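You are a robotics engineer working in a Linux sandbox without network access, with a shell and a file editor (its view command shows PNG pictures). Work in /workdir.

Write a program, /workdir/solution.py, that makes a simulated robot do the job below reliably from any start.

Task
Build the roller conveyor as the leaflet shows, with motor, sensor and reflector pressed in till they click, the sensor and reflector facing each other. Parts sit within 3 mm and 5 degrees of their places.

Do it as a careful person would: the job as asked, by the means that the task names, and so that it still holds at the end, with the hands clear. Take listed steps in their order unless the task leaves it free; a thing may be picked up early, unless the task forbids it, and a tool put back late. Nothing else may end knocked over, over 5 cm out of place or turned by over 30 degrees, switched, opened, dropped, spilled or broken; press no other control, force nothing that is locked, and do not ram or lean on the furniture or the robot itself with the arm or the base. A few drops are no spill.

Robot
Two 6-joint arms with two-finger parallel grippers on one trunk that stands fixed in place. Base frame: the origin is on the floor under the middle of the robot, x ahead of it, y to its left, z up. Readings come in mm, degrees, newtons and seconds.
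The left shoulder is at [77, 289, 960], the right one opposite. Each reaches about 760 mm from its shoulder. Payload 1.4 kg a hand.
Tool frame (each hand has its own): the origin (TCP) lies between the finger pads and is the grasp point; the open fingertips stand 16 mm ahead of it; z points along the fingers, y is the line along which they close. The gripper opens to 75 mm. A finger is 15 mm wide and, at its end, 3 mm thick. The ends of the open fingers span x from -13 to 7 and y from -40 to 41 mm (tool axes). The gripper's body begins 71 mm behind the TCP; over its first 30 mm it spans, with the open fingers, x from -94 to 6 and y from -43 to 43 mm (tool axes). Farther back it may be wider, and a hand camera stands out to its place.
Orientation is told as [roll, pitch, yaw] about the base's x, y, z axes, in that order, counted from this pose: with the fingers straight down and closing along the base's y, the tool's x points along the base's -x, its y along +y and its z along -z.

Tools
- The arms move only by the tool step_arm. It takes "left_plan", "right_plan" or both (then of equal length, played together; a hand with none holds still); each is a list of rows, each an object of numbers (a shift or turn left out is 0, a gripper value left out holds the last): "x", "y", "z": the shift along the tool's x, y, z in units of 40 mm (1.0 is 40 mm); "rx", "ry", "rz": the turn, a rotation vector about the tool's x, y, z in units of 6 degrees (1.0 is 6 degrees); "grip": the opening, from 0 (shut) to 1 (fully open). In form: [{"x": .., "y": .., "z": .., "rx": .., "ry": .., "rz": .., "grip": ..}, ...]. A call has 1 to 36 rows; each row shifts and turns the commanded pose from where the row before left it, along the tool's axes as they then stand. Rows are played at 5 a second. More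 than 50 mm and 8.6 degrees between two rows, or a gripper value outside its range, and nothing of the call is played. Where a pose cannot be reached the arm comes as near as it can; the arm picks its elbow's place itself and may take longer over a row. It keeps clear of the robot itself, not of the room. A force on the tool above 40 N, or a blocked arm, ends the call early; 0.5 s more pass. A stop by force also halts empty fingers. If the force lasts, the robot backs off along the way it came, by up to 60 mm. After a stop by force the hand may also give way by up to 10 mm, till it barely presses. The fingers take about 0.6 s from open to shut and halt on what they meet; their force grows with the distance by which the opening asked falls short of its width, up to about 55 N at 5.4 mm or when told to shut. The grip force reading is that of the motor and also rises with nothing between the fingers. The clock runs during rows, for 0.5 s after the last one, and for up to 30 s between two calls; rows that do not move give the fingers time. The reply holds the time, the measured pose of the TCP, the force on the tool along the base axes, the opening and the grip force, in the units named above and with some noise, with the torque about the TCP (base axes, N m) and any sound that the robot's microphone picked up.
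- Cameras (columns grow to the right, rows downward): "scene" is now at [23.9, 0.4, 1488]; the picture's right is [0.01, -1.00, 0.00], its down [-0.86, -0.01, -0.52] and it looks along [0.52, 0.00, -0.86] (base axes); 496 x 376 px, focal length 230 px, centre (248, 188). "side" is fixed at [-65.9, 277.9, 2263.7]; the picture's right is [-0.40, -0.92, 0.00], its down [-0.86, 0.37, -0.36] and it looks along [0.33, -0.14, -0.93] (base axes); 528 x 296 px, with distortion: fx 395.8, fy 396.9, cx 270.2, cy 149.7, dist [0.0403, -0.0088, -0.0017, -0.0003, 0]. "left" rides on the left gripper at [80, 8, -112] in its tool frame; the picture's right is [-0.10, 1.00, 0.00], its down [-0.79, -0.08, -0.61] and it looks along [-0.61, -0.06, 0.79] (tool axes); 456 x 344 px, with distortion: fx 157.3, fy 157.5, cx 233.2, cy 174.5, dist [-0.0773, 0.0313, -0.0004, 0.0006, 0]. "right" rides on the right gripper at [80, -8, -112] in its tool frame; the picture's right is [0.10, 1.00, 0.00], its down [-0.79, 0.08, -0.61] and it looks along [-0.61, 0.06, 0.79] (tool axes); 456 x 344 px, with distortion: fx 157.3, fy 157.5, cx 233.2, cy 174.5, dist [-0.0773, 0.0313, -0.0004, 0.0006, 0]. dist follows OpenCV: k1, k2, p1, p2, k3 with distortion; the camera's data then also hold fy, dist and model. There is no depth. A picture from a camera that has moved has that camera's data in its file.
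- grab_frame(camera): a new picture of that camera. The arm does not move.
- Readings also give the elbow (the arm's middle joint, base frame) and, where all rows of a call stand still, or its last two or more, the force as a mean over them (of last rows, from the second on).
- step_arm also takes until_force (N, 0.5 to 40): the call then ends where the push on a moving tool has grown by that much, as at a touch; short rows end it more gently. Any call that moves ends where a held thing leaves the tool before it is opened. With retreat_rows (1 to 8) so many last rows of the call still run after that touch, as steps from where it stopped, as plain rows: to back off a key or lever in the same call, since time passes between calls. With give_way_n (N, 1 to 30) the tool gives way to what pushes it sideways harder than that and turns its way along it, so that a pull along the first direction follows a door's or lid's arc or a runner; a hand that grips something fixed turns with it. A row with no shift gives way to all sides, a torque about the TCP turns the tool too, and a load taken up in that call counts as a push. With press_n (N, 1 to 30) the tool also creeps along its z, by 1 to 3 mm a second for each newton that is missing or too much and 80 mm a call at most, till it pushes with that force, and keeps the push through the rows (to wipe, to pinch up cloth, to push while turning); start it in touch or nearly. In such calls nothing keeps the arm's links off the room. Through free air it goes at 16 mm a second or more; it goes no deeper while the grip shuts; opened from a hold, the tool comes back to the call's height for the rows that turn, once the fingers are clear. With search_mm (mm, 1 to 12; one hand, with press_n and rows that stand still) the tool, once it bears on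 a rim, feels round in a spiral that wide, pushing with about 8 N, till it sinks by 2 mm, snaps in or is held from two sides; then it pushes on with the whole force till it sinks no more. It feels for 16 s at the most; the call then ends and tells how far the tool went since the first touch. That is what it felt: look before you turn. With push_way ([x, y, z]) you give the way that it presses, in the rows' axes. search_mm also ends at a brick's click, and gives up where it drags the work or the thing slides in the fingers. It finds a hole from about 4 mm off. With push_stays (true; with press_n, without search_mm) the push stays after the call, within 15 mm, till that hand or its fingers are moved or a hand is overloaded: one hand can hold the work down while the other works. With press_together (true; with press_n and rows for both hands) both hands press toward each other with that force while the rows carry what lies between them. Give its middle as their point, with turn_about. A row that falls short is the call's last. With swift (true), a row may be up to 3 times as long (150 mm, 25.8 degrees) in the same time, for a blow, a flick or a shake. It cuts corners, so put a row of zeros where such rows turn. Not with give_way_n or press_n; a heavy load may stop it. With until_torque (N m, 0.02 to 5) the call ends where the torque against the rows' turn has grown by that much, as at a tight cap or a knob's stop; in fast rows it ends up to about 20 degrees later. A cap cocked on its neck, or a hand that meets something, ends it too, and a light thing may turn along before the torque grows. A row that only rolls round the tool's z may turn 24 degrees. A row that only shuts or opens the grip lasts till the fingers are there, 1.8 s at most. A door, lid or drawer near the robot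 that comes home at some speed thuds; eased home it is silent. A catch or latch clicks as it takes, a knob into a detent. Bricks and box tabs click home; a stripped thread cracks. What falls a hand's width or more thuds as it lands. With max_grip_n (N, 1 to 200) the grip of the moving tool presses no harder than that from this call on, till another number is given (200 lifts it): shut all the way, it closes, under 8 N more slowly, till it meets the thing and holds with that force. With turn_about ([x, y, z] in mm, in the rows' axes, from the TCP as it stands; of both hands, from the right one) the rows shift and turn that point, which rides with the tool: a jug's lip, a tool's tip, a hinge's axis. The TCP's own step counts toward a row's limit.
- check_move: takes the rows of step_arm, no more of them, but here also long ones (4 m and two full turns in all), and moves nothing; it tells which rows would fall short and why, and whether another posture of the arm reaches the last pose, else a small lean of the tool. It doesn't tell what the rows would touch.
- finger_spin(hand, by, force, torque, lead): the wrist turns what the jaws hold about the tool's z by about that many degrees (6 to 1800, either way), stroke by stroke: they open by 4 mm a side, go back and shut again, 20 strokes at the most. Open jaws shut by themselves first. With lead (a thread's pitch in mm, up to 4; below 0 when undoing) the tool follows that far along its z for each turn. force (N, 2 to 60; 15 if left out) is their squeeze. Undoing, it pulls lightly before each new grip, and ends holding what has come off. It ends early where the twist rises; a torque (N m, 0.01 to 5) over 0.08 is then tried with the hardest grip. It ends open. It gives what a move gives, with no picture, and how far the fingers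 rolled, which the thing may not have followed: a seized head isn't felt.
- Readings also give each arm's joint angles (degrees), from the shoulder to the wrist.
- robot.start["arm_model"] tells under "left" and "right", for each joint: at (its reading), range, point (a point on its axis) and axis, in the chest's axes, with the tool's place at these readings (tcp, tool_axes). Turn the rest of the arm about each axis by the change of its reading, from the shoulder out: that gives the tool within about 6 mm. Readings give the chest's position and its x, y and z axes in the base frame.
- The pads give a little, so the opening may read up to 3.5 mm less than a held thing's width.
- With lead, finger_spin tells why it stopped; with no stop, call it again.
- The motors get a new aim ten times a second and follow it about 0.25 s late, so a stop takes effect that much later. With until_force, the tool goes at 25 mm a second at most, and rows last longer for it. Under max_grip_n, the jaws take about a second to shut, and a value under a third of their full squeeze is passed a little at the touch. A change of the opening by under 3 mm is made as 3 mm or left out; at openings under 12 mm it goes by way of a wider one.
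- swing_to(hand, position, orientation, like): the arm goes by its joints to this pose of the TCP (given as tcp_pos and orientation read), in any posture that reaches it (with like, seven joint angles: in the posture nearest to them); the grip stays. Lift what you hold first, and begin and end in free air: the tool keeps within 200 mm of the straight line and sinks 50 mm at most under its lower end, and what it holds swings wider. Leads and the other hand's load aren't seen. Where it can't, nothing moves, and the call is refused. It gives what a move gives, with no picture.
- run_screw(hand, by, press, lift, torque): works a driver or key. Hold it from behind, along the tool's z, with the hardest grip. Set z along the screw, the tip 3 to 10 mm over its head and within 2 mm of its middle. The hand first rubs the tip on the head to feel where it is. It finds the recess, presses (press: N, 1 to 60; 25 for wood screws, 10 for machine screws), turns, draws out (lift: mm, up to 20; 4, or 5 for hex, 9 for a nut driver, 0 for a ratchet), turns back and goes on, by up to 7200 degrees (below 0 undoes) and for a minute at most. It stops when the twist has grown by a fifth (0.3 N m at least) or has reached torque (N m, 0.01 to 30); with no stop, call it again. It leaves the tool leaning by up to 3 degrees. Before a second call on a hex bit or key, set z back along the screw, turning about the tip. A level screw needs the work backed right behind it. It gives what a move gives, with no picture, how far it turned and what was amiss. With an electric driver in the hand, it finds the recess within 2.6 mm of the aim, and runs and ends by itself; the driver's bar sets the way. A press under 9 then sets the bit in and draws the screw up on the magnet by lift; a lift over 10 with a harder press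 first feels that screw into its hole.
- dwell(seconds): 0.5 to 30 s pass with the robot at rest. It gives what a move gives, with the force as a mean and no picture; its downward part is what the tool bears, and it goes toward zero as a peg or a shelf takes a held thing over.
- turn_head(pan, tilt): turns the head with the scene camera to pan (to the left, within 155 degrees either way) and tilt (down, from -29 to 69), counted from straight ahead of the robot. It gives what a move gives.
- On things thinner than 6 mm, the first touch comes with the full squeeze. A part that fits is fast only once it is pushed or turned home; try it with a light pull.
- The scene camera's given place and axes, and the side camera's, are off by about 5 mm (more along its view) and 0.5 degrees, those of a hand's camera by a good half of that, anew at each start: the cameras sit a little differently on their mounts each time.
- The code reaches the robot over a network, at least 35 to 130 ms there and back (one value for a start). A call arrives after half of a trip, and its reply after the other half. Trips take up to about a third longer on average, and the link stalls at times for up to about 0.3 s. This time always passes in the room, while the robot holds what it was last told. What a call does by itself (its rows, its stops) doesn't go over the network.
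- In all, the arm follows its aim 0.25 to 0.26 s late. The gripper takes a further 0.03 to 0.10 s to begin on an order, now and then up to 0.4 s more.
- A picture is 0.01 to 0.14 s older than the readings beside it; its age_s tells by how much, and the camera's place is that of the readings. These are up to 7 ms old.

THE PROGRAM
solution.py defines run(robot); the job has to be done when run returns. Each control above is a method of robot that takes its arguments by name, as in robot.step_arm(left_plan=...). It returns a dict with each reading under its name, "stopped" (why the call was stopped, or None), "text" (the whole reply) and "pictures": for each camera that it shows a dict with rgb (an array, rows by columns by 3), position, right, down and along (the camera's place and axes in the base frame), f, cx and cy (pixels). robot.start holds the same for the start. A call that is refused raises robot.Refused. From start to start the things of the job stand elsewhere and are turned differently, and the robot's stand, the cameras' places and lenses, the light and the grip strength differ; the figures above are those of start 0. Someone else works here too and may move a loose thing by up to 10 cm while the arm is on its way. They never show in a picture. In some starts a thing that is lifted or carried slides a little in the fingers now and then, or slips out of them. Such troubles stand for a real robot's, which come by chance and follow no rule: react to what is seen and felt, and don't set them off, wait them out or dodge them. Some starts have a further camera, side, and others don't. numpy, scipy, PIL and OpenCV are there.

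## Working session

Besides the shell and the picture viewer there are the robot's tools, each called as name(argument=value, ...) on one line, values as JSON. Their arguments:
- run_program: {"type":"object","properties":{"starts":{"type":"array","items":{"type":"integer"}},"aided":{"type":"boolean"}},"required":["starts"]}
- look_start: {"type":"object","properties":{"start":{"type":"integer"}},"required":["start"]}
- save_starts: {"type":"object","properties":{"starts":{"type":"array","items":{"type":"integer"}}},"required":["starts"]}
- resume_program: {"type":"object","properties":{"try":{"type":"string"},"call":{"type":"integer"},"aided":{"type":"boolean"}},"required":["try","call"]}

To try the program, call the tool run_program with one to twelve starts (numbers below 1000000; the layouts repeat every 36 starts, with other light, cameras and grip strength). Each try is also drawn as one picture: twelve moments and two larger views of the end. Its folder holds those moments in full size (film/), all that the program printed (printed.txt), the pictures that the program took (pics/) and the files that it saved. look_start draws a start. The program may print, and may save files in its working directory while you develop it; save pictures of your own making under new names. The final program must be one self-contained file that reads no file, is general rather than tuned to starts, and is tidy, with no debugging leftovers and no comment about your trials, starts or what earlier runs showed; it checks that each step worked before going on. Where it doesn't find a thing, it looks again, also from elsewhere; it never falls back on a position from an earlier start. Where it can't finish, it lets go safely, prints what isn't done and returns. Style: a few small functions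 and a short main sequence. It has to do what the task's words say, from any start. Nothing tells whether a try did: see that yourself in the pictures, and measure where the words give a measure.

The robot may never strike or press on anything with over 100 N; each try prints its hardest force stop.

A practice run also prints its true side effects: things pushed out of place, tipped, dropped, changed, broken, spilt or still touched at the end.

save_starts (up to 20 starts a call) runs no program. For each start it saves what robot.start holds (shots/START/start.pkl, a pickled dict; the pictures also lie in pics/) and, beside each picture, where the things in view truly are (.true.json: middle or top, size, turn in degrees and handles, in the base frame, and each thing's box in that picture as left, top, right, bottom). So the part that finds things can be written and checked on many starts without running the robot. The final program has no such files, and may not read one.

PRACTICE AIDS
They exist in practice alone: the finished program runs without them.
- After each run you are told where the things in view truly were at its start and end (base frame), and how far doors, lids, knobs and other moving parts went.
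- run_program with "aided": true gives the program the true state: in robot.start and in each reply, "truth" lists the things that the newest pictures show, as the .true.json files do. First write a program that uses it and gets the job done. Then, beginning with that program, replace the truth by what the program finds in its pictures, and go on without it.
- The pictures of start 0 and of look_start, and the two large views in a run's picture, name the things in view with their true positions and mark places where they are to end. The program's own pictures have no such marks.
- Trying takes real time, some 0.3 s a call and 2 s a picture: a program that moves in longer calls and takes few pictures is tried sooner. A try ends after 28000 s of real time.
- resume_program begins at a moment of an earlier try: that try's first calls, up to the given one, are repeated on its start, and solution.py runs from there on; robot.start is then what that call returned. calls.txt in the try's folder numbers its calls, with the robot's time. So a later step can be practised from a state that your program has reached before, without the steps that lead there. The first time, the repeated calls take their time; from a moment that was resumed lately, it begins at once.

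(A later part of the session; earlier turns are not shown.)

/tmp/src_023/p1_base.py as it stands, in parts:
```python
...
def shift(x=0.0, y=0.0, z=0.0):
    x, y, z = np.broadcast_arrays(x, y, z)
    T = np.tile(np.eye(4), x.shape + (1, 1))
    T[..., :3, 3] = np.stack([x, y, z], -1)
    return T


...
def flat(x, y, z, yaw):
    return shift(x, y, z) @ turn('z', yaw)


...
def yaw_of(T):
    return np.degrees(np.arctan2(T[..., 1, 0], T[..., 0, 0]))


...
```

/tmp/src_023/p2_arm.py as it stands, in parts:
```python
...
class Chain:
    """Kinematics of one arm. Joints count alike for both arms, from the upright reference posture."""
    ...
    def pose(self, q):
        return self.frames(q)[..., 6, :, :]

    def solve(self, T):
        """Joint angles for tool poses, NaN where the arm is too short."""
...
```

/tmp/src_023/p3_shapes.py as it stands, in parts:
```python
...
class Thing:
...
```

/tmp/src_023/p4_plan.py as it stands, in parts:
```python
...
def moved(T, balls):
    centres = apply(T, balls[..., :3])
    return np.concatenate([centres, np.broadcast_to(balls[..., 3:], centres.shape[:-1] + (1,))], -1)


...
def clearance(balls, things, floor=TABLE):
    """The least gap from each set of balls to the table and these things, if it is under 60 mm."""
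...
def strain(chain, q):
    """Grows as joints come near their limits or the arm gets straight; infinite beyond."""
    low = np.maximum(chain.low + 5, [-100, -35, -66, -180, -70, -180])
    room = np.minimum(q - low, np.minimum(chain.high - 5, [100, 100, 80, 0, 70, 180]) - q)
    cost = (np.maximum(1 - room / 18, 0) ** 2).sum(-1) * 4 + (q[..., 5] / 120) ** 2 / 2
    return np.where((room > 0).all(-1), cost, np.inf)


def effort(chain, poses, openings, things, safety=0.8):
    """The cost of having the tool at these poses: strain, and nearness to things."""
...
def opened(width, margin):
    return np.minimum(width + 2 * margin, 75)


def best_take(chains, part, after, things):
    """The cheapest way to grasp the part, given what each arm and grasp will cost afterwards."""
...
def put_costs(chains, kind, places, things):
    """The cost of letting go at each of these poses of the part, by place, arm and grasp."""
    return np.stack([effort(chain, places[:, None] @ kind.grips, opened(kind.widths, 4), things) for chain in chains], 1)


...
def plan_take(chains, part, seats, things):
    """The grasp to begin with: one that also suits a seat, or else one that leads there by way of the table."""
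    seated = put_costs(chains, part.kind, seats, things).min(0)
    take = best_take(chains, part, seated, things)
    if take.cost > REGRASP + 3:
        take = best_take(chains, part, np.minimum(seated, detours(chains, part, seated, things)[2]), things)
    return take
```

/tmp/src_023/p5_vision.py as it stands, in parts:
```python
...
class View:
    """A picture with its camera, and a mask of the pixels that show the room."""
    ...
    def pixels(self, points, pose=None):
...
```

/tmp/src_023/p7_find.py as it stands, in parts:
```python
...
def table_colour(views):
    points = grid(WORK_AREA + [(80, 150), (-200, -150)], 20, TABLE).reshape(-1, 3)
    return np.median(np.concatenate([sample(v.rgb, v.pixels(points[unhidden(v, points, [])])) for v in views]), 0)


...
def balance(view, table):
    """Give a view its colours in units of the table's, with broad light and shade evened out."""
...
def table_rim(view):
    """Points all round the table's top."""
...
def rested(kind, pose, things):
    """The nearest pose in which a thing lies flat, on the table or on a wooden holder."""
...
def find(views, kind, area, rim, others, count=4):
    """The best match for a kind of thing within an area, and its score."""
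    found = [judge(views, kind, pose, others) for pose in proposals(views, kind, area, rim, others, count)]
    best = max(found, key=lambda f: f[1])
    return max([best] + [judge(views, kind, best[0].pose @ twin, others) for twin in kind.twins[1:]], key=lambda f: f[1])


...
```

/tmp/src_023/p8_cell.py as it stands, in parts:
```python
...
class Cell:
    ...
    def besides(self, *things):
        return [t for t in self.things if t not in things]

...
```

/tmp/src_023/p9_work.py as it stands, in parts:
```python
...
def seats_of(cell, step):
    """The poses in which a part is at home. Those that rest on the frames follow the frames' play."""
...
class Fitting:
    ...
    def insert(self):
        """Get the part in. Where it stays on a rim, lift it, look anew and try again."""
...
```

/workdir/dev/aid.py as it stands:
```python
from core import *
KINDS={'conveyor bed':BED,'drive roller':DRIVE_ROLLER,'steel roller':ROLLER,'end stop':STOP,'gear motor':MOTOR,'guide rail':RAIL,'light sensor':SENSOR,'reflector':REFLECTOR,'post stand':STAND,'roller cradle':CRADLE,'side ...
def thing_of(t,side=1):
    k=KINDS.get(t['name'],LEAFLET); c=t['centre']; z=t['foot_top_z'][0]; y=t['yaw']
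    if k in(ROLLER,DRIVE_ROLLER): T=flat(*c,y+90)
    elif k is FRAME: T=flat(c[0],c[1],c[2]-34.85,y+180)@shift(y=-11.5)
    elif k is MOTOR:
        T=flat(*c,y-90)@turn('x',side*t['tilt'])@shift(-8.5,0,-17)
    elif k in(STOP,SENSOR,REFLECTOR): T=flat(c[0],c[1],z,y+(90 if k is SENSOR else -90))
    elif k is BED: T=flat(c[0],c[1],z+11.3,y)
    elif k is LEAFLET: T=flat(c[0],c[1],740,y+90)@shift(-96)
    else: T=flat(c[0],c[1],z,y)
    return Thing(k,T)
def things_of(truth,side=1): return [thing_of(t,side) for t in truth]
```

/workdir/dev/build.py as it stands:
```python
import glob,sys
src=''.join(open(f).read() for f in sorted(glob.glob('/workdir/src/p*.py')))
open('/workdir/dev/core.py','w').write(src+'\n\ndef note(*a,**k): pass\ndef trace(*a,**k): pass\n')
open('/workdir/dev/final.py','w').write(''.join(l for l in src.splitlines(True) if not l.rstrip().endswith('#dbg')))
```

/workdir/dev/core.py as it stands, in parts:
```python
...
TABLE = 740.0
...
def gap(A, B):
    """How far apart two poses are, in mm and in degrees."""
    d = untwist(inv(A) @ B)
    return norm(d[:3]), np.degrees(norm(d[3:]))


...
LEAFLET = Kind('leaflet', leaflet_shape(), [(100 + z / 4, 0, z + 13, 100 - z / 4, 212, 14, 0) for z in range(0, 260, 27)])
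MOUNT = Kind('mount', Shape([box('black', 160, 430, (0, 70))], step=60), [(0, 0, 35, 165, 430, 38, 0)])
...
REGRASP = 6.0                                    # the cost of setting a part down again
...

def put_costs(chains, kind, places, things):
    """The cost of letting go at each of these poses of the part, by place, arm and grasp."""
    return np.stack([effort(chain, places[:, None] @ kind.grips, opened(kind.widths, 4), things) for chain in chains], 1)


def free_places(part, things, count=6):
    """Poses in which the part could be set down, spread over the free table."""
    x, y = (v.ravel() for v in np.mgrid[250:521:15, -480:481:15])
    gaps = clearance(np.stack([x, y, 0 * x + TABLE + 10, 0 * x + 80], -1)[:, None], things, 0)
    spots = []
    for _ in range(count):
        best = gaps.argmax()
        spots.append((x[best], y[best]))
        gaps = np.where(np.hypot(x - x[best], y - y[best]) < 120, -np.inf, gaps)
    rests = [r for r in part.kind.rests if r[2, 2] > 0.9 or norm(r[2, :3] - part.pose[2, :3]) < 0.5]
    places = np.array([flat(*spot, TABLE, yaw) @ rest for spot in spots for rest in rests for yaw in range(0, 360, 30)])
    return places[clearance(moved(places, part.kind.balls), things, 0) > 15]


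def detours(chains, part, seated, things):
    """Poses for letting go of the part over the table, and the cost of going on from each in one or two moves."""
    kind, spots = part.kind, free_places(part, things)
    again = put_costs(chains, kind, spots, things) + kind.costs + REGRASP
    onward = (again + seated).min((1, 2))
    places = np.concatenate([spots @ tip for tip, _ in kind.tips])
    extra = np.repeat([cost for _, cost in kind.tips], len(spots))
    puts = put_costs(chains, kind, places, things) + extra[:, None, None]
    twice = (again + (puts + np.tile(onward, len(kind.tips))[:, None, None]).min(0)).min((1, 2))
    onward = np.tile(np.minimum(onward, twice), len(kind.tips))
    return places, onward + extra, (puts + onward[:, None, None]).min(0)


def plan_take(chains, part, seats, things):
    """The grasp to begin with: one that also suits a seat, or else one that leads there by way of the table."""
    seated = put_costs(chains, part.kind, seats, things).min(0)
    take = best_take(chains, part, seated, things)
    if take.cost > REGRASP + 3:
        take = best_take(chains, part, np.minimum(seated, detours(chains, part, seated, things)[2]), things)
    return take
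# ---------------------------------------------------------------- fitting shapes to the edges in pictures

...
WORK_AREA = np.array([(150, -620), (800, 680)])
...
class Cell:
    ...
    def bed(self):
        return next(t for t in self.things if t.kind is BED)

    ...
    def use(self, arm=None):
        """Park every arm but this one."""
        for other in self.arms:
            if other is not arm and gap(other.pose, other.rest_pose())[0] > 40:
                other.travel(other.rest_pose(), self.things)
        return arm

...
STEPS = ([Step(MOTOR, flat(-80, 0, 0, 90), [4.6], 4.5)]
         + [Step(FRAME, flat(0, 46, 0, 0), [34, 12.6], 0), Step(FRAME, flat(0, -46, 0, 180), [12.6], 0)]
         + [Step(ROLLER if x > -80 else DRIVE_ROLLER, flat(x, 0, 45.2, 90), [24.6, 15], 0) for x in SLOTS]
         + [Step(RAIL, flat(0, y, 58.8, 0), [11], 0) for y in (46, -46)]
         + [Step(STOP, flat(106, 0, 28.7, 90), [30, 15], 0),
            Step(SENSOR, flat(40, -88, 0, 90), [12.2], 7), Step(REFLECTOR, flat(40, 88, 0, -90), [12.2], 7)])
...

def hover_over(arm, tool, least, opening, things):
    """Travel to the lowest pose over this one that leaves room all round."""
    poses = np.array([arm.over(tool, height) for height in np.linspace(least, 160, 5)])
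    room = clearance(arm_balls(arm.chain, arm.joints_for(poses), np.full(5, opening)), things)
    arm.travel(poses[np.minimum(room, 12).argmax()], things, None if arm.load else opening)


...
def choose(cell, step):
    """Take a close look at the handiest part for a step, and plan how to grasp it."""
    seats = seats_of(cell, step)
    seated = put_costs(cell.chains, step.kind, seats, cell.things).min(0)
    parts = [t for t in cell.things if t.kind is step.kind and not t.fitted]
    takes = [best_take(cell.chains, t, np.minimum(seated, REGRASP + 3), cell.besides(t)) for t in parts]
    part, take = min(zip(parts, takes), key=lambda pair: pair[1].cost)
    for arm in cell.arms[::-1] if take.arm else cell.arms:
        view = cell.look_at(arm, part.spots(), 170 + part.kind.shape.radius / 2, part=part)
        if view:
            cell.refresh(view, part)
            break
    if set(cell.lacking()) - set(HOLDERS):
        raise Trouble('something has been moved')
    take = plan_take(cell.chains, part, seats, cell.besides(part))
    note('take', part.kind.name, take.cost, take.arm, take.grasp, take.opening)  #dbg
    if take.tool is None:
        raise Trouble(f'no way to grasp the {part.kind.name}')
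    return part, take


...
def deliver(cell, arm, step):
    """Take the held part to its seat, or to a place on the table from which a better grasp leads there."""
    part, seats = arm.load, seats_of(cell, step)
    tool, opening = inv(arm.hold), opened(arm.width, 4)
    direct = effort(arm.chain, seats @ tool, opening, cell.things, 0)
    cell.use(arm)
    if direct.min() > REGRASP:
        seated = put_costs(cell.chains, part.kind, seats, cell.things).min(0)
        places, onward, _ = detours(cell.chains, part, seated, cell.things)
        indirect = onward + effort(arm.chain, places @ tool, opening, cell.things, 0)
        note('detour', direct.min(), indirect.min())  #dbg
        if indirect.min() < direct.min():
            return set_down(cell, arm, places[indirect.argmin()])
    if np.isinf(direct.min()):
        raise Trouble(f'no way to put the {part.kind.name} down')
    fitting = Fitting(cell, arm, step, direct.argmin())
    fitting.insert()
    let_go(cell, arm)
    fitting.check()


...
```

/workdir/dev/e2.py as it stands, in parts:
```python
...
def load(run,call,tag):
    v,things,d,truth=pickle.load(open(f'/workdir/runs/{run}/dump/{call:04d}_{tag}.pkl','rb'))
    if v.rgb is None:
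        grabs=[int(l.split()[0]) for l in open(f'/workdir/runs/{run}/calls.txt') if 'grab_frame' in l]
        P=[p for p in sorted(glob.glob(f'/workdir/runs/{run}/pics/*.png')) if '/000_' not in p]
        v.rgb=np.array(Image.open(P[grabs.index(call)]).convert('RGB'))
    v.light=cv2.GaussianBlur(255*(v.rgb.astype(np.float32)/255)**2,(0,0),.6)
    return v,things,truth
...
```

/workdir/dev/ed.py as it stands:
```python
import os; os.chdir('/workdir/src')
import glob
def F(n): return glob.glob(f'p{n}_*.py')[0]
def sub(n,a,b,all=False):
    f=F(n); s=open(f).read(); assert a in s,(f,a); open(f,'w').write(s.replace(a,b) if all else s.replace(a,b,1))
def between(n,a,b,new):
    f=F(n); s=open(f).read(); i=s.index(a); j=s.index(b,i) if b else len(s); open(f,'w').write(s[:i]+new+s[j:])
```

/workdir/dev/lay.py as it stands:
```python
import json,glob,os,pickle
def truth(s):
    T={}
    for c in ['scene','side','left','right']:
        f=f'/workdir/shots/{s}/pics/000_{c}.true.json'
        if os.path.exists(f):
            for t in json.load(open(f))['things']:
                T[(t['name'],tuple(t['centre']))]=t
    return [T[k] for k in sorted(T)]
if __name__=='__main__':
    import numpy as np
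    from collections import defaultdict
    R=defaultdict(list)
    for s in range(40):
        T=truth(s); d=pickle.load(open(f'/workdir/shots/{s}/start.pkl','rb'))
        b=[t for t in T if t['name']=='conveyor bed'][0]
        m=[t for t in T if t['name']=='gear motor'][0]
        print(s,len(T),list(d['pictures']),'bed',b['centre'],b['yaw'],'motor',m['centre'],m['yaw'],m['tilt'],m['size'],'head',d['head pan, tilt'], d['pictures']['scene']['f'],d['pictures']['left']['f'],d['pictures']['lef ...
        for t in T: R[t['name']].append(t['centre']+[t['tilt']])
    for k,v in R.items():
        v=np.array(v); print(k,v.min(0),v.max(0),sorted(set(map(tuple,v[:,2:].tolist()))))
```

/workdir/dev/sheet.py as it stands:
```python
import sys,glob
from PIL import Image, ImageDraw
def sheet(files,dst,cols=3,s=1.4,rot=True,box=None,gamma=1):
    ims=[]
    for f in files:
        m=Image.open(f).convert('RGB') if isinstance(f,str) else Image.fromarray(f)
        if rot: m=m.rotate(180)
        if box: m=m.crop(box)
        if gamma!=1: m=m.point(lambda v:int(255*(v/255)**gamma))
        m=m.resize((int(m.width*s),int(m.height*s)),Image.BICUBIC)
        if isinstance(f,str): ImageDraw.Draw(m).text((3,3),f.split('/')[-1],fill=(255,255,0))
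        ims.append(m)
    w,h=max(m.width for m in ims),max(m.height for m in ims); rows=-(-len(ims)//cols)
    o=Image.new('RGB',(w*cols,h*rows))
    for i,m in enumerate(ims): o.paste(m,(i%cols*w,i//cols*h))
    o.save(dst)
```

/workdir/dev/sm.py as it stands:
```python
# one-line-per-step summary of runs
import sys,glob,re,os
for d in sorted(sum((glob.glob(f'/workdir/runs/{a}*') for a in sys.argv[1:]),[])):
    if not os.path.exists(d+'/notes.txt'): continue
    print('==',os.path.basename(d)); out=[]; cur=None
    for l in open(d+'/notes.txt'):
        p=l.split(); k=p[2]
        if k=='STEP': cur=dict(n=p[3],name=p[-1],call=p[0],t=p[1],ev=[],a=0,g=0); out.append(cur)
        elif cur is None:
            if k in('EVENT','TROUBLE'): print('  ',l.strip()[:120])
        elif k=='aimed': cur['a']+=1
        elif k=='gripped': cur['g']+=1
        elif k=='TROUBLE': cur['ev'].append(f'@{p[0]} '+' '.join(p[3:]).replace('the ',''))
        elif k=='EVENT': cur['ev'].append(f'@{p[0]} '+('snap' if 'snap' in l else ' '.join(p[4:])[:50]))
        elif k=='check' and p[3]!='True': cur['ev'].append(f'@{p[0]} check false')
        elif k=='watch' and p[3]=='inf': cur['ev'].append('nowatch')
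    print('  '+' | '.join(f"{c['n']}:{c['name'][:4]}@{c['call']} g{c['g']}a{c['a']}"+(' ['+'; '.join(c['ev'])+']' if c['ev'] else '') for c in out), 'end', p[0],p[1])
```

View /workdir/view/a.png

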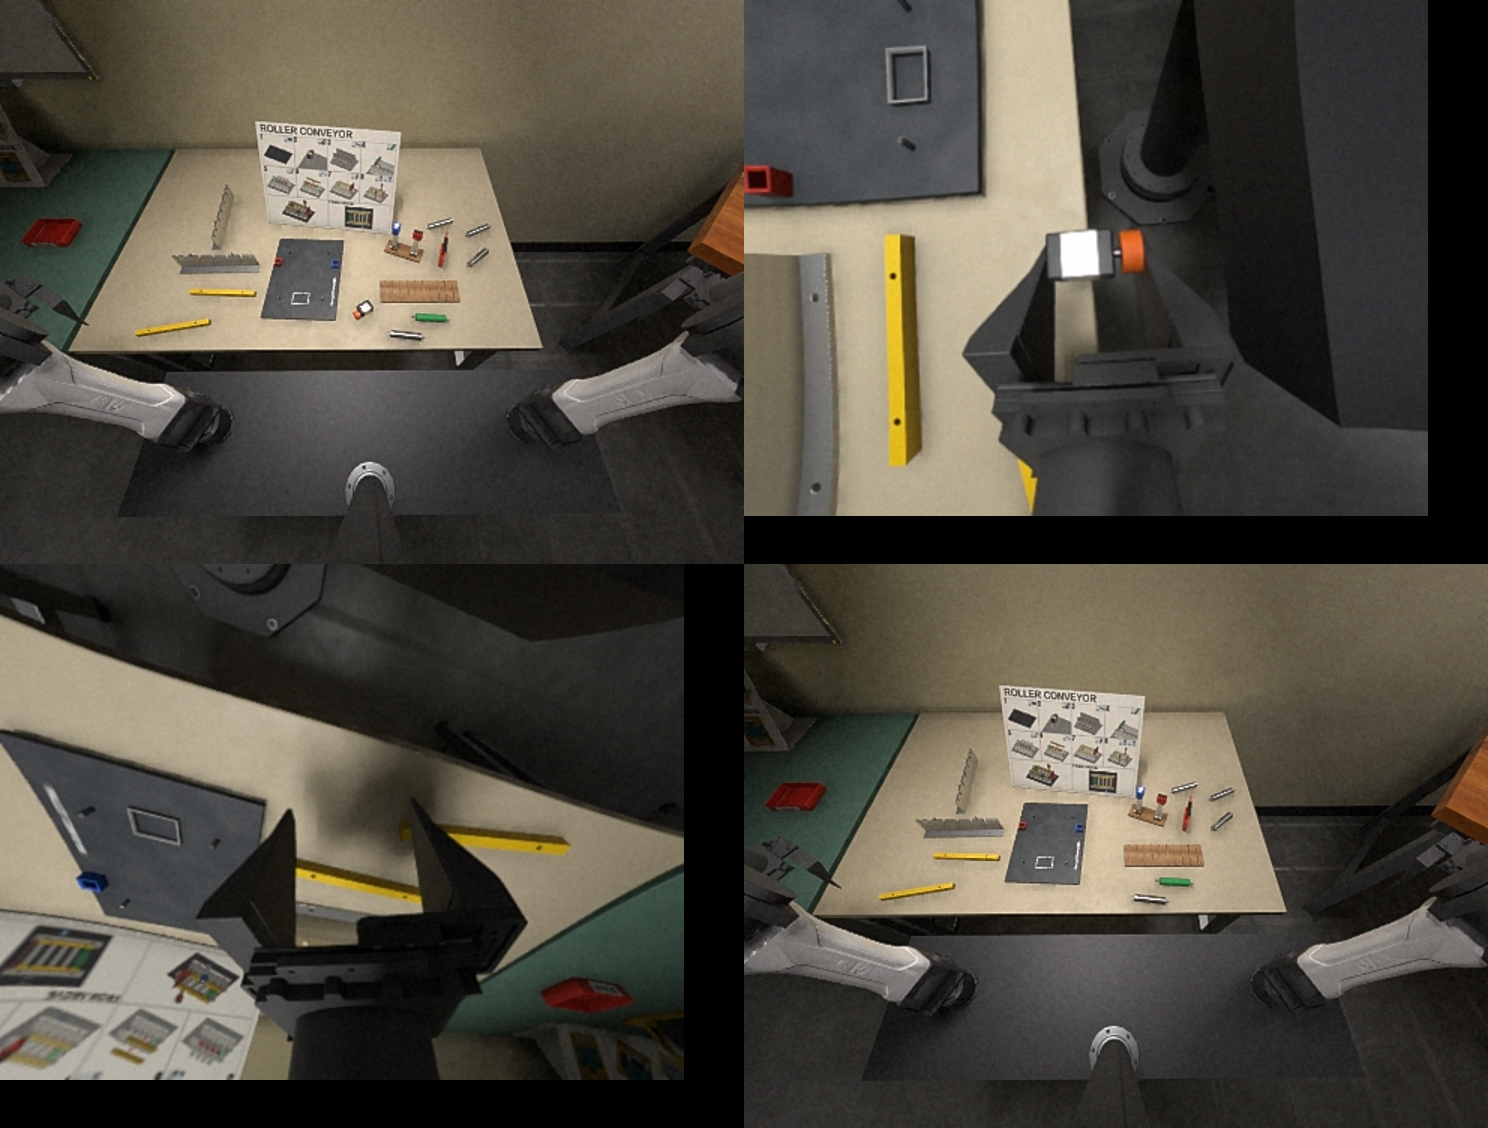

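```bash
cd /workdir; cd dev; python sm.py 021 022 023 | cut -c1-900; grep -n "left the tool\|slip\|thud\|leaves" ../runs/*/notes.txt | cut -c1-200
```

```text
== 021_start0
  0:moto@46 g1a24 [@50 motor is not where it was; @85 [stopped in row 6 (right hand): the arm was blocke; @101 [stopped in row 5 (right hand): the arm was blocke; @117 [stopped in row 4 (right hand): the arm was blocke; @145 [stopped in row 6 (right hand): the arm was blocke; @161 [stopped in row 5 (right hand): the arm was blocke; @213 [stopped in row 6 (right hand): the arm was blocke; @239 motor does not go in; @261 [stopped in row 6 (right hand): the arm was blocke; @277 [stopped in row 6 (right hand): the arm was blocke; @293 [stopped in row 5 (right hand): the arm was blocke; @366 [stopped in row 6 (right hand): the arm was blocke; @367 [stopped in row 10 (right hand): the arm was block; @393 [stopped in row 6 (right hand): the arm was blocke; @394 [stopped in row 6 (right hand): the arm was blocke; @395 [stopped in row 11 (right hand): the arm was block; @403 [stopped in row 6 (ri
== 021_start14
  0:moto@41 g2a0 [@46 motor is not where it was; @55 right arm does not reach; @76 motor is not in fingers as it should be; @91 motor is not in fingers as it should be] end 91 204s
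== 021_start24
  0:moto@43 g1a1 [@77 snap] | 1:fram@82 g1a8 | 2:fram@177 g1a1 | 3:roll@214 g1a1 | 4:roll@245 g1a1 | 5:roll@275 g1a2 [nowatch] | 6:roll@314 g1a1 | 7:roll@348 g4a0 [@359 steel roller is not in fingers as it should be; @371 steel roller is not in fingers as it should be; @383 steel roller is not in fingers as it should be; @395 steel roller is not in fingers as it should be] end 395 682s
== 022_start0
  0:moto@46 g2a0 [@80 [stopped in row 11 (left hand): the held thing lef; @80 left arm was held up; @87 no way to grasp motor; @91 no way to grasp motor; @95 no way to grasp motor; @99 no way to grasp motor; @103 no way to grasp motor] end 103 280s
== 022_start14
  0:moto@41 g3a1 [@120 snap] | 1:fram@125 g1a17 [@290 side frame does not go in] | 2:fram@381 g1a12 [@529 side frame does not go in; @532 [stopped in row 19 (right hand): the arm was block; @532 right arm was held up; @536 [right hand out of reach, approached as far as the; @536 right arm was held up; @537 [left hand out of reach, approached as far as the ] end 537 803s
== 022_start24
  0:moto@43 g1a1 [@80 snap] | 1:fram@85 g1a14 [@254 side frame does not go in] | 2:fram@290 g1a3 | 3:roll@363 g1a2 | 4:roll@404 g1a2 | 5:roll@445 g1a19 | 6:roll@656 g1a12 | 7:roll@810 g2a2 [@853 check false; @857 no way to grasp steel roller; @859 no way to grasp steel roller; @863 no way to grasp steel roller; @867 no way to grasp steel roller; @871 no way to grasp steel roller; @875 no way to grasp steel roller] end 875 1285s
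== 022_start3
  0:moto@47 g2a4 [@147 snap] | 1:fram@152 g1a4 | 2:fram@232 g1a5 | 3:roll@319 g1a46 [@492 drive roller does not go in; @653 drive roller does not go in; @811 drive roller does not go in] | 4:roll@839 g1a2 | 5:roll@886 g1a2 | 6:roll@922 g2a94 [@967 check false; @1165 steel roller does not go in; @1308 steel roller does not go in; @1456 steel roller does not go in; @1601 steel roller does not go in; @1756 steel roller does not go in; @1911 steel roller does not go in] end 1911 2446s
== 022_start5
  0:moto@50 g2a72 [@235 [stopped in row 6 (right hand): the arm was blocke; @253 motor does not go in; @417 motor does not go in; @601 motor does not go in; @776 motor does not go in; @932 motor does not go in; @1086 motor does not go in] end 1086 1445s
== 022_start7
  0:moto@49 g2a2 [@121 snap] | 1:fram@126 g1a1 | 2:fram@161 g2a25 [@332 side frame does not go in; @489 side frame does not go in] | 3:roll@518 g1a3 | 4:roll@569 g1a2 | 5:roll@609 g1a37 [@766 steel roller does not go in; @898 steel roller does not go in] | 6:roll@1042 g1a29 [@1202 steel roller does not go in; @1370 steel roller does not go in] | 7:roll@1405 g2a2 | 8:rail@1472 g1a1 | 9:rail@1505 g1a2 | 10:stop@1550 g0a0 [@1553 something has been moved; @1601 not found: end stop, reflector; @1647 not found: end stop, reflector; @1696 not found: end stop; @1742 not found: end stop; @1787 not found: end stop] end 1787 3042s
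== 023_start0
  0:moto@49 g3a1 [@122 snap] | 1:fram@127 g1a2 | 2:fram@179 g1a2 | 3:roll@238 g1a2 | 4:roll@280 g2a2 [@293 [stopped in row 8 (right hand): the held thing lef; @293 right arm was held up] | 5:roll@338 g1a2 | 6:roll@375 g1a2 | 7:roll@420 g1a2 | 8:rail@458 g1a1 | 9:rail@497 g1a1 | 10:stop@535 g1a2 | 11:sens@591 g1a1 [@622 snap] | 12:refl@627 g1a1 [@660 snap] end 665 1199s
== 023_start1
  11:sens@58 g1a2 [@114 snap] | 12:refl@119 g1a1 [@156 snap] end 161 362s
== 023_start14
  0:moto@41 g3a1 [@117 snap] | 1:fram@122 g1a0 [@139 left arm does not reach; @147 left arm does not reach; @155 left arm does not reach] end 155 370s
== 023_start2
  11:sens@42 g1a1 [@70 snap] | 12:refl@75 g1a1 [@106 snap] end 111 238s
== 023_start3
  0:moto@47 g2a1 [@108 snap] | 1:fram@113 g1a2 | 2:fram@164 g1a1 | 3:roll@204 g1a2 | 4:roll@250 g1a2 | 5:roll@291 g1a2 | 6:roll@338 g1a1 | 7:roll@373 g1a4 | 8:rail@446 g1a1 | 9:rail@479 g1a1 | 10:stop@510 g1a2 | 11:sens@554 g1a1 [@581 snap] | 12:refl@586 g1a1 [@617 snap] end 622 1087s
== 023_start7
  0:moto@49 g1a0 [@73 [heard: thud, thud]; @76 something has been moved; @127 not found: motor; @173 not found: motor] end 173 621s
../runs/017_start0/notes.txt:62:120 309s EVENT step_arm None [right hand out of reach, approached as far as the arm can: row 18 (row 18: joint 4 at its end (1 is at the shoulder); short by 6.0 mm and 
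../runs/022_start0/notes.txt:58:80 216s EVENT step_arm [stopped in row 11 (left hand): the held thing left the tool; the commanded pose is now the measured one]
../runs/023_start0/notes.txt:316:293 599s EVENT step_arm [stopped in row 8 (right hand): the held thing left the tool; the commanded pose is now the measured one]
../runs/023_start7/notes.txt:47:73 198s EVENT step_arm [heard: thud, thud]
```

```bash
cd /workdir; awk '$1>=286 && $1<=302' runs/023_start0/notes.txt | cut -c1-200; awk '$1>=288 && $1<=296' runs/023_start0/trace.txt | cut -c1-170 | head -30; echo; awk '$1>=76 && $1<=88' runs/022_start0/notes.txt | cut -c1-200;  awk '$1>=76 && $1<=82' runs/022_start0/trace.txt | cut -c1-170
```

```text
287 590s close 30 0.46 80.28 [-0.6 -0.7 -0.6 -0.0 -0.0 0.2]
287 590s close 30 0.49 151.05 [-0.4 -1.0 0.0 -0.0 -0.0 0.1]
289 593s close 0 0.52 86.36 [-1.8 0.7 0.0 0.1 -0.0 3.9]
289 593s close 0 0.44 236.70 [-0.6 -0.3 -1.3 0.0 -0.0 0.6]
289 593s twins [0.56] [0] [1.82]
290 594s gripped 20.70 22 [0.4 -0.7 -0.9 0.2 -0.2 0.2]
292 596s load 0.55 56.65 [-0.7 -0.3 -0.2 0.1 -2.4 0.1] 20.70
293 599s EVENT step_arm [stopped in row 8 (right hand): the held thing left the tool; the commanded pose is now the measured one]
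293 599s TROUBLE the right arm was held up
296 606s refresh steel roller 1.00 0.63 10.19 off [2.8 0.2 -0.5]
296 606s twins [0.63] [0] [0.63]
296 606s refresh steel roller 0.89 0.86 3.71 off [2.7 2.9 -0.2]
296 606s take steel roller 0.76 1 26 42.00
298 610s refresh steel roller 1.00 0.69 2.42 off [2.3 0.7 -0.4]
298 610s twins [0.69] [0] [1.32]
300 612s close 30 0.51 78.76 [-0.8 1.1 -0.3 0.0 -0.0 2.2]
300 612s close 30 0.46 148.07 [-0.9 0.6 0.1 0.1 -0.0 1.5]
302 614s close 0 0.55 85.83 [0.2 1.0 -0.0 0.1 -0.0 0.6]
302 614s close 0 0.51 234.32 [-0.2 0.3 0.4 0.1 -0.0 0.5]
302 614s twins [0.61] [0] [1.93]
288 r 7 q 40.09 32.15 27.39 -55.31 1.51 38.14 lag 0.22 0.81 0.60 -0.50 -0.66 0.54 bias -0.02 -0.23 -0.13 0.22 -0.04 0.19 F [0.4, -0.8, 2.5] w 41.6
290 r 2 q 40.09 32.22 27.35 -55.27 1.45 38.10 lag 0.22 0.74 0.64 -0.55 -0.60 0.57 bias -0.02 -0.26 -0.12 0.18 -0.05 0.13 F [-0.2, -1.1, 4.0] w 20.7
291 r 9 q 39.75 25.82 25.10 -46.34 1.59 38.49 lag -0.28 -1.57 -1.03 0.92 -0.19 0.34 bias -0.02 -0.26 -0.12 0.18 -0.05 0.13 F [-1.6, -0.4, -2.9] w 20.7
293 r 32 q 39.51 18.16 18.85 -32.34 1.50 38.82 lag -10.09 49.97 -73.60 13.36 29.35 -62.52 bias 0.01 -0.07 -0.04 0.05 -0.01 0.00 F [0.6, 0.6, 0.4] w 0.0
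294 r 2 q 39.51 18.17 18.87 -32.36 1.50 38.80 lag -0.17 -0.01 -0.02 0.02 -0.00 0.02 bias 0.00 0.00 0.00 0.00 0.00 0.00 F [0.1, 0.7, -0.9] w 0.0
295 r 15 q 35.08 20.20 24.27 -48.20 1.22 3.28 lag -0.49 0.90 0.78 -0.64 -0.38 -0.46 bias 0.00 0.00 0.00 0.00 0.00 0.00 F [1.1, 0.7, 1.9] w 75.0

76 209s close 30 0.81 111.53 [-0.6 -1.2 1.3 -0.0 0.4 -0.6]
76 209s close 30 0.72 225.34 [-0.2 0.4 1.1 0.0 0.3 -0.6]
78 211s close 0 0.74 111.64 [1.3 0.3 1.4 0.1 0.0 -0.6]
78 211s close 0 0.62 338.44 [0.4 0.8 0.7 -0.0 -0.1 0.1]
78 211s twins [0.73 0.64 0.67 0.47] [0.81 0.75 0.22 0.38] [8.95 5.54 3.63 1.87]
79 213s gripped 55.40 57 [0.7 -0.4 0.5 -0.1 -0.1 -0.2]
80 216s EVENT step_arm [stopped in row 11 (left hand): the held thing left the tool; the commanded pose is now the measured one]
80 216s TROUBLE the left arm was held up
85 229s find motor 0.80 0.95 [268.0 23.3 755.4] off [2.0 2.3 0.5]
87 237s refresh motor 1.00 1.03 3.89 off [0.3 2.8 -2.5]
87 237s twins [1.03 0.66 0.71 0.62] [0.67 0.19 -0.10 -0.27] [1.70 0.85 0.61 0.34]
87 237s take motor inf 0 0 None
87 237s TROUBLE no way to grasp the motor
77 l 7 q -42.00 24.42 54.85 -111.84 -33.73 -40.21 lag 0.39 1.12 0.40 -0.81 -0.91 -0.79 bias 0.17 -0.04 -0.04 -0.13 -0.13 -0.01 F [0.0, -1.6, 2.5] w 75.0
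79 l 2 q -42.03 24.43 54.91 -112.00 -33.79 -40.34 lag 0.42 1.12 0.34 -0.65 -0.85 -0.66 bias 0.13 0.04 -0.15 -0.15 -0.21 -0.13 F [0.3, -0.3, 3.2] w 55.4
80 l 11 q -41.86 13.74 52.85 -99.54 -33.82 -40.66 lag 0.34 -1.35 -0.52 0.89 -0.17 -0.40 bias 0.13 0.04 -0.15 -0.15 -0.21 -0.13 F [-0.7, -0.3, -0.7] w 0.0
81 l 2 q -41.86 13.77 52.86 -99.57 -33.82 -40.66 lag 0.00 -0.02 -0.01 0.03 0.00 0.00 bias 0.00 0.00 0.00 0.00 0.00 0.00 F [0.0, -0.8, 0.7] w 0.0
82 l 11 q -41.61 2.46 47.53 -82.65 -33.94 -40.86 lag 0.18 -1.12 -0.87 0.74 -0.53 -0.39 bias 0.00 0.00 0.00 0.00 0.00 0.00 F [-0.5, -0.3, -2.9] w 0.0
```

```bash
cd /workdir/dev; python - <<'E'
from ed import *
between(4,"def put_costs",None,'''def put_costs(chains, kind, places, things):
    """The cost of letting go at each of these poses of the part, by place, arm and grasp."""
    return np.stack([effort(chain, places[:, None] @ kind.grips, opened(kind.widths, 4), things) for chain in chains], 1)


def free_places(part, things, rim):
    """Poses in which the part could be set down: in each strip of the table, where there is most room."""
    spots = np.moveaxis(np.mgrid[250:521:15, -450:450:15], 0, -1).reshape(-1, 6, 10, 2).swapaxes(0, 1).reshape(6, -1, 2)
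    inside = np.apply_along_axis(lambda spot: cv2.pointPolygonTest(np.float32(rim[:, :2]), spot.tolist(), True), -1, spots)
    room = clearance(np.dstack([spots, 0 * inside + TABLE + 10, 0 * inside + 70])[:, :, None], things, 0)
    best = (np.minimum(room, inside - 50) - norm(spots - (360, 0), axis=2) / 15).argmax(1)
    spots = [strip[i] for strip, i, depth in zip(spots, best, inside) if depth[i] > 30 + part.kind.shape.radius / 2]
    rests = [r for r in part.kind.rests if r[2, 2] > 0.9 or r[2, 2] > part.pose[2, 2] - 0.5 and norm(r[2, :3] - part.pose[2, :3]) < 1.7]
    places = np.array([flat(*spot, TABLE, yaw) @ rest for spot in spots for rest in rests for yaw in range(0, 360, 30)])
    return places[clearance(moved(places, part.kind.balls), things, 0) > 15]


class Plan:
    """What it costs to bring a part to one of its seats, from each way of holding it."""

    def __init__(self, cell, part, seats, entry):
        self.chains, self.things, self.rim = cell.chains, cell.besides(part), cell.rim
        self.part, self.seats, self.entry = part, seats, entry
        grips, openings = part.kind.grips, opened(part.kind.widths, 4)
        self.seated = np.array([self.seating(chain, grips, openings).min(0) for chain in self.chains])

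    def seating(self, chain, tools, openings, safety=0.8):
        """The cost of putting the part in, by seat and grasp."""
        poses = self.seats[:, None] @ tools
        return effort(chain, poses, openings, self.things, safety) + strain(chain, chain.solve(shift(z=self.entry) @ poses)) / 2

    def detours(self):
        """Poses for letting go over the table, the cost of going on from each, and the cost of that way by grasp."""
        kind, spots = self.part.kind, free_places(self.part, self.things, self.rim)
        again = put_costs(self.chains, kind, spots, self.things) + kind.costs + REGRASP
        places = np.concatenate([spots @ tip for tip, _ in kind.tips])
        extra = np.repeat([cost for _, cost in kind.tips], len(spots))
        puts, held = put_costs(self.chains, kind, places, self.things), np.inf
        for _ in range(3):
            onward = np.tile((again + np.minimum(held, self.seated)).min((1, 2)), len(kind.tips)) + extra
            held = (puts + onward[:, None, None]).min(0)
        return places, onward, held

    def take(self):
        """The grasp to begin with: one that also suits a seat, or else one that leads there by way of the table."""
        take = best_take(self.chains, self.part, self.seated, self.things)
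        if take.cost > REGRASP + 3:
            take = best_take(self.chains, self.part, np.minimum(self.seated, self.detours()[2]), self.things)
        return take
''')
sub(9,'''    seats = seats_of(cell, step)
    seated = put_costs(cell.chains, step.kind, seats, cell.things).min(0)
    parts = [t for t in cell.things if t.kind is step.kind and not t.fitted]
''','''    parts = [t for t in cell.things if t.kind is step.kind and not t.fitted]
    seated = plan_for(cell, parts[0], step).seated
''')
sub(9,"take = plan_take(cell.chains, part, seats, cell.besides(part))","take = plan_for(cell, part, step).take()")
sub(9,'''def hover_over(''','''def plan_for(cell, part, step):
    return Plan(cell, part, seats_of(cell, step), step.entries[0] + 8)


def hover_over(''')
between(9,"    part, seats = arm.load, seats_of(cell, step)","        indirect = onward",'''    part, plan = arm.load, plan_for(cell, arm.load, step)
    tool, opening = inv(arm.hold), opened(arm.width, 4)
    direct = plan.seating(arm.chain, tool, opening, 0)
    cell.use(arm)
    if direct.min() > REGRASP:
        places, onward, _ = plan.detours()
''')
E
cat > pl1.py <<'E'
import sys,pickle,time
from aid import *
from lay import truth
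class Fake(Cell):
    def __init__(s,n):
        d=pickle.load(open(f'../shots/{n}/start.pkl','rb')); s.ch=[Chain(d,h) for h in('left','right')]
        th=things_of(truth(n),1-2*(n%2)); s.things=th; bed=s.bed
        v=View(d['pictures']['scene']); balance(v,table_colour([v])); s.rim=table_rim(v)
        if not any(t.kind is LEAFLET for t in th): th.append(find([v],LEAFLET,WORK_AREA,s.rim,[bed])[0])
        th.append(Thing(MOUNT,shift(0,0,820)))
    chains=property(lambda s:s.ch)
if __name__=='__main__':
  for s in map(int,sys.argv[1:]):
    cell=Fake(s); out=[]; t0=time.time(); bed=cell.bed
    for step in STEPS:
        kind=step.kind; txt=''
        C=[t for t in cell.things if t.kind is kind and not t.fitted]
        if not C: out.append('-'); continue
        seated=plan_for(cell,C[0],step).seated
        part=min(C,key=lambda p:best_take(cell.chains,p,np.minimum(seated,REGRASP+3),cell.besides(p)).cost) if len(C)>1 else C[0]
        for i in range(4):
            plan=plan_for(cell,part,step); k=plan.take()
            if k.tool is None: txt+='INF'; break
            dg=gap(k.tool,part.pose@kind.grips[k.grasp])[1]
            txt+='LR'[k.arm]+(f'{k.cost:.0f}')+(f'^{dg:.0f}' if dg>1 else '')
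            c=plan.seated[k.arm,k.grasp]
            if c<REGRASP: break
            P,on,_=plan.detours(); c2=on+effort(cell.chains[k.arm],P@kind.grips[k.grasp],opened(kind.widths[k.grasp],4),plan.things)
            if c<c2.min(): break
            part.pose=rested(kind,P[c2.argmin()],[])
        part.pose=plan.seats[0]; part.fitted=True; part.seat=inv(bed.pose)@part.pose; out.append(txt)
    print(s,np.round(bed.pose[:2,3]),round(yaw_of(bed.pose)),round(cell.rim[:,0].min()),' '.join(out),f'{time.time()-t0:.0f}s',flush=True)
E
python build.py; export OMP_NUM_THREADS=1 OPENBLAS_NUM_THREADS=1; (timeout 560 python pl1.py 8 14 17 7 9 15 4 5 6 > /tmp/a.txt 2>&1 &  timeout 560 python pl1.py 10 11 12 13 16 18 19 20 21 > /tmp/b.txt 2>&1; wait); cat /tmp/a.txt /tmp/b.txt
```

```text
Traceback (most recent call last):
  File "/workdir/dev/pl1.py", line 22, in <module>
    plan=plan_for(cell,part,step); k=plan.take()
                                     ~~~~~~~~~^^
  File "/workdir/dev/core.py", line 642, in take
    take = best_take(self.chains, self.part, np.minimum(self.seated, self.detours()[2]), self.things)
                                                                     ~~~~~~~~~~~~^^
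  File "/workdir/dev/core.py", line 635, in detours
    held = (puts + onward[:, None, None]).min(0)
ValueError: zero-size array to reduction operation minimum which has no identity
10 [403. 130.] -9 190 R13R8 L2 L0 R4 R1 L1 R5 R8L1 L1 L1 R7^18 R1 L4 36s
11 [432. 131.] -175 208 R12L0 L1 L1 R6 R1 R1 R1 R1 L1 L1 R0 R9L2 R2 18s
Traceback (most recent call last):
  File "/workdir/dev/pl1.py", line 22, in <module>
    plan=plan_for(cell,part,step); k=plan.take()
                                     ~~~~~~~~~^^
  File "/workdir/dev/core.py", line 642, in take
    take = best_take(self.chains, self.part, np.minimum(self.seated, self.detours()[2]), self.things)
                                                                     ~~~~~~~~~~~~^^
  File "/workdir/dev/core.py", line 628, in detours
    kind, spots = self.part.kind, free_places(self.part, self.things, self.rim)
                                  ~~~~~~~~~~~^^^^^^^^^^^^^^^^^^^^^^^^^^^^^^^^^^
  File "/workdir/dev/core.py", line 609, in free_places
    return places[clearance(moved(places, part.kind.balls), things, 0) > 15]
                            ~~~~~^^^^^^^^^^^^^^^^^^^^^^^^^
  File "/workdir/dev/core.py", line 501, in moved
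    centres = apply(T, balls[..., :3])
  File "/workdir/dev/core.py", line 56, in apply
    return points @ np.swapaxes(T[..., :3, :3], -1, -2) + T[..., None, :3, 3]
                                ~^^^^^^^^^^^^^
IndexError: too many indices for array: array is 1-dimensional, but 2 were indexed
```

```bash
cd /workdir/dev; cat > /tmp/t.py <<'E'
import sys; sys.path.insert(0,'/workdir/dev')
from pl1 import *
from sheet import sheet
ims=[]
for n in (8,12,17,14):
    c=Fake(n); print(n,np.round(c.rim[::20,:2]).tolist())
    d=pickle.load(open(f'../shots/{n}/start.pkl','rb')); v=View(d['pictures']['scene']); im=v.rgb.copy()
    cv2.polylines(im,[np.int32(v.pixels(c.rim))],True,(255,0,0)); ims.append(im)
sheet(ims,'/workdir/view/a.png',2,1.5,False)
E
python /tmp/t.py
```

```text
8 [[772.0, -440.0], [646.0, 340.0], [628.0, 370.0], [418.0, 580.0], [400.0, 592.0], [340.0, 622.0], [334.0, 622.0], [298.0, 586.0], [202.0, 478.0], [190.0, 460.0], [190.0, 364.0], [196.0, -302.0], [202.0, -434.0], [208.0, -440.0], [262.0, -488.0], [274.0, -494.0], [712.0, -494.0], [736.0, -488.0], [760.0, -464.0]]
12 [[706.0, -530.0], [622.0, 76.0], [496.0, 538.0], [466.0, 568.0], [412.0, 598.0], [250.0, 490.0], [244.0, 484.0], [244.0, -548.0], [250.0, -566.0], [640.0, -566.0], [676.0, -560.0]]
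17 [[1048.0, 682.0], [262.0, 700.0], [256.0, 700.0], [244.0, 694.0], [226.0, 682.0], [220.0, 676.0], [220.0, 670.0], [256.0, -446.0], [262.0, -458.0], [268.0, -464.0], [292.0, -482.0], [328.0, -506.0], [340.0, -512.0], [376.0, -524.0], [454.0, -542.0], [508.0, -548.0], [748.0, -548.0], [760.0, -542.0], [820.0, -482.0], [1048.0, 340.0]]
14 [[796.0, -458.0], [676.0, 34.0], [658.0, 100.0], [616.0, 250.0], [586.0, 322.0], [574.0, 346.0], [550.0, 382.0], [520.0, 424.0], [442.0, 526.0], [376.0, 592.0], [340.0, 616.0], [328.0, 622.0], [310.0, 616.0], [274.0, 580.0], [262.0, 562.0], [256.0, 550.0], [250.0, -392.0], [250.0, -446.0], [256.0, -464.0], [262.0, -470.0], [286.0, -488.0], [316.0, -506.0], [346.0, -518.0], [460.0, -554.0], [694.0, -554.0], [742.0, -518.0], [790.0, -476.0], [796.0, -464.0]]
```

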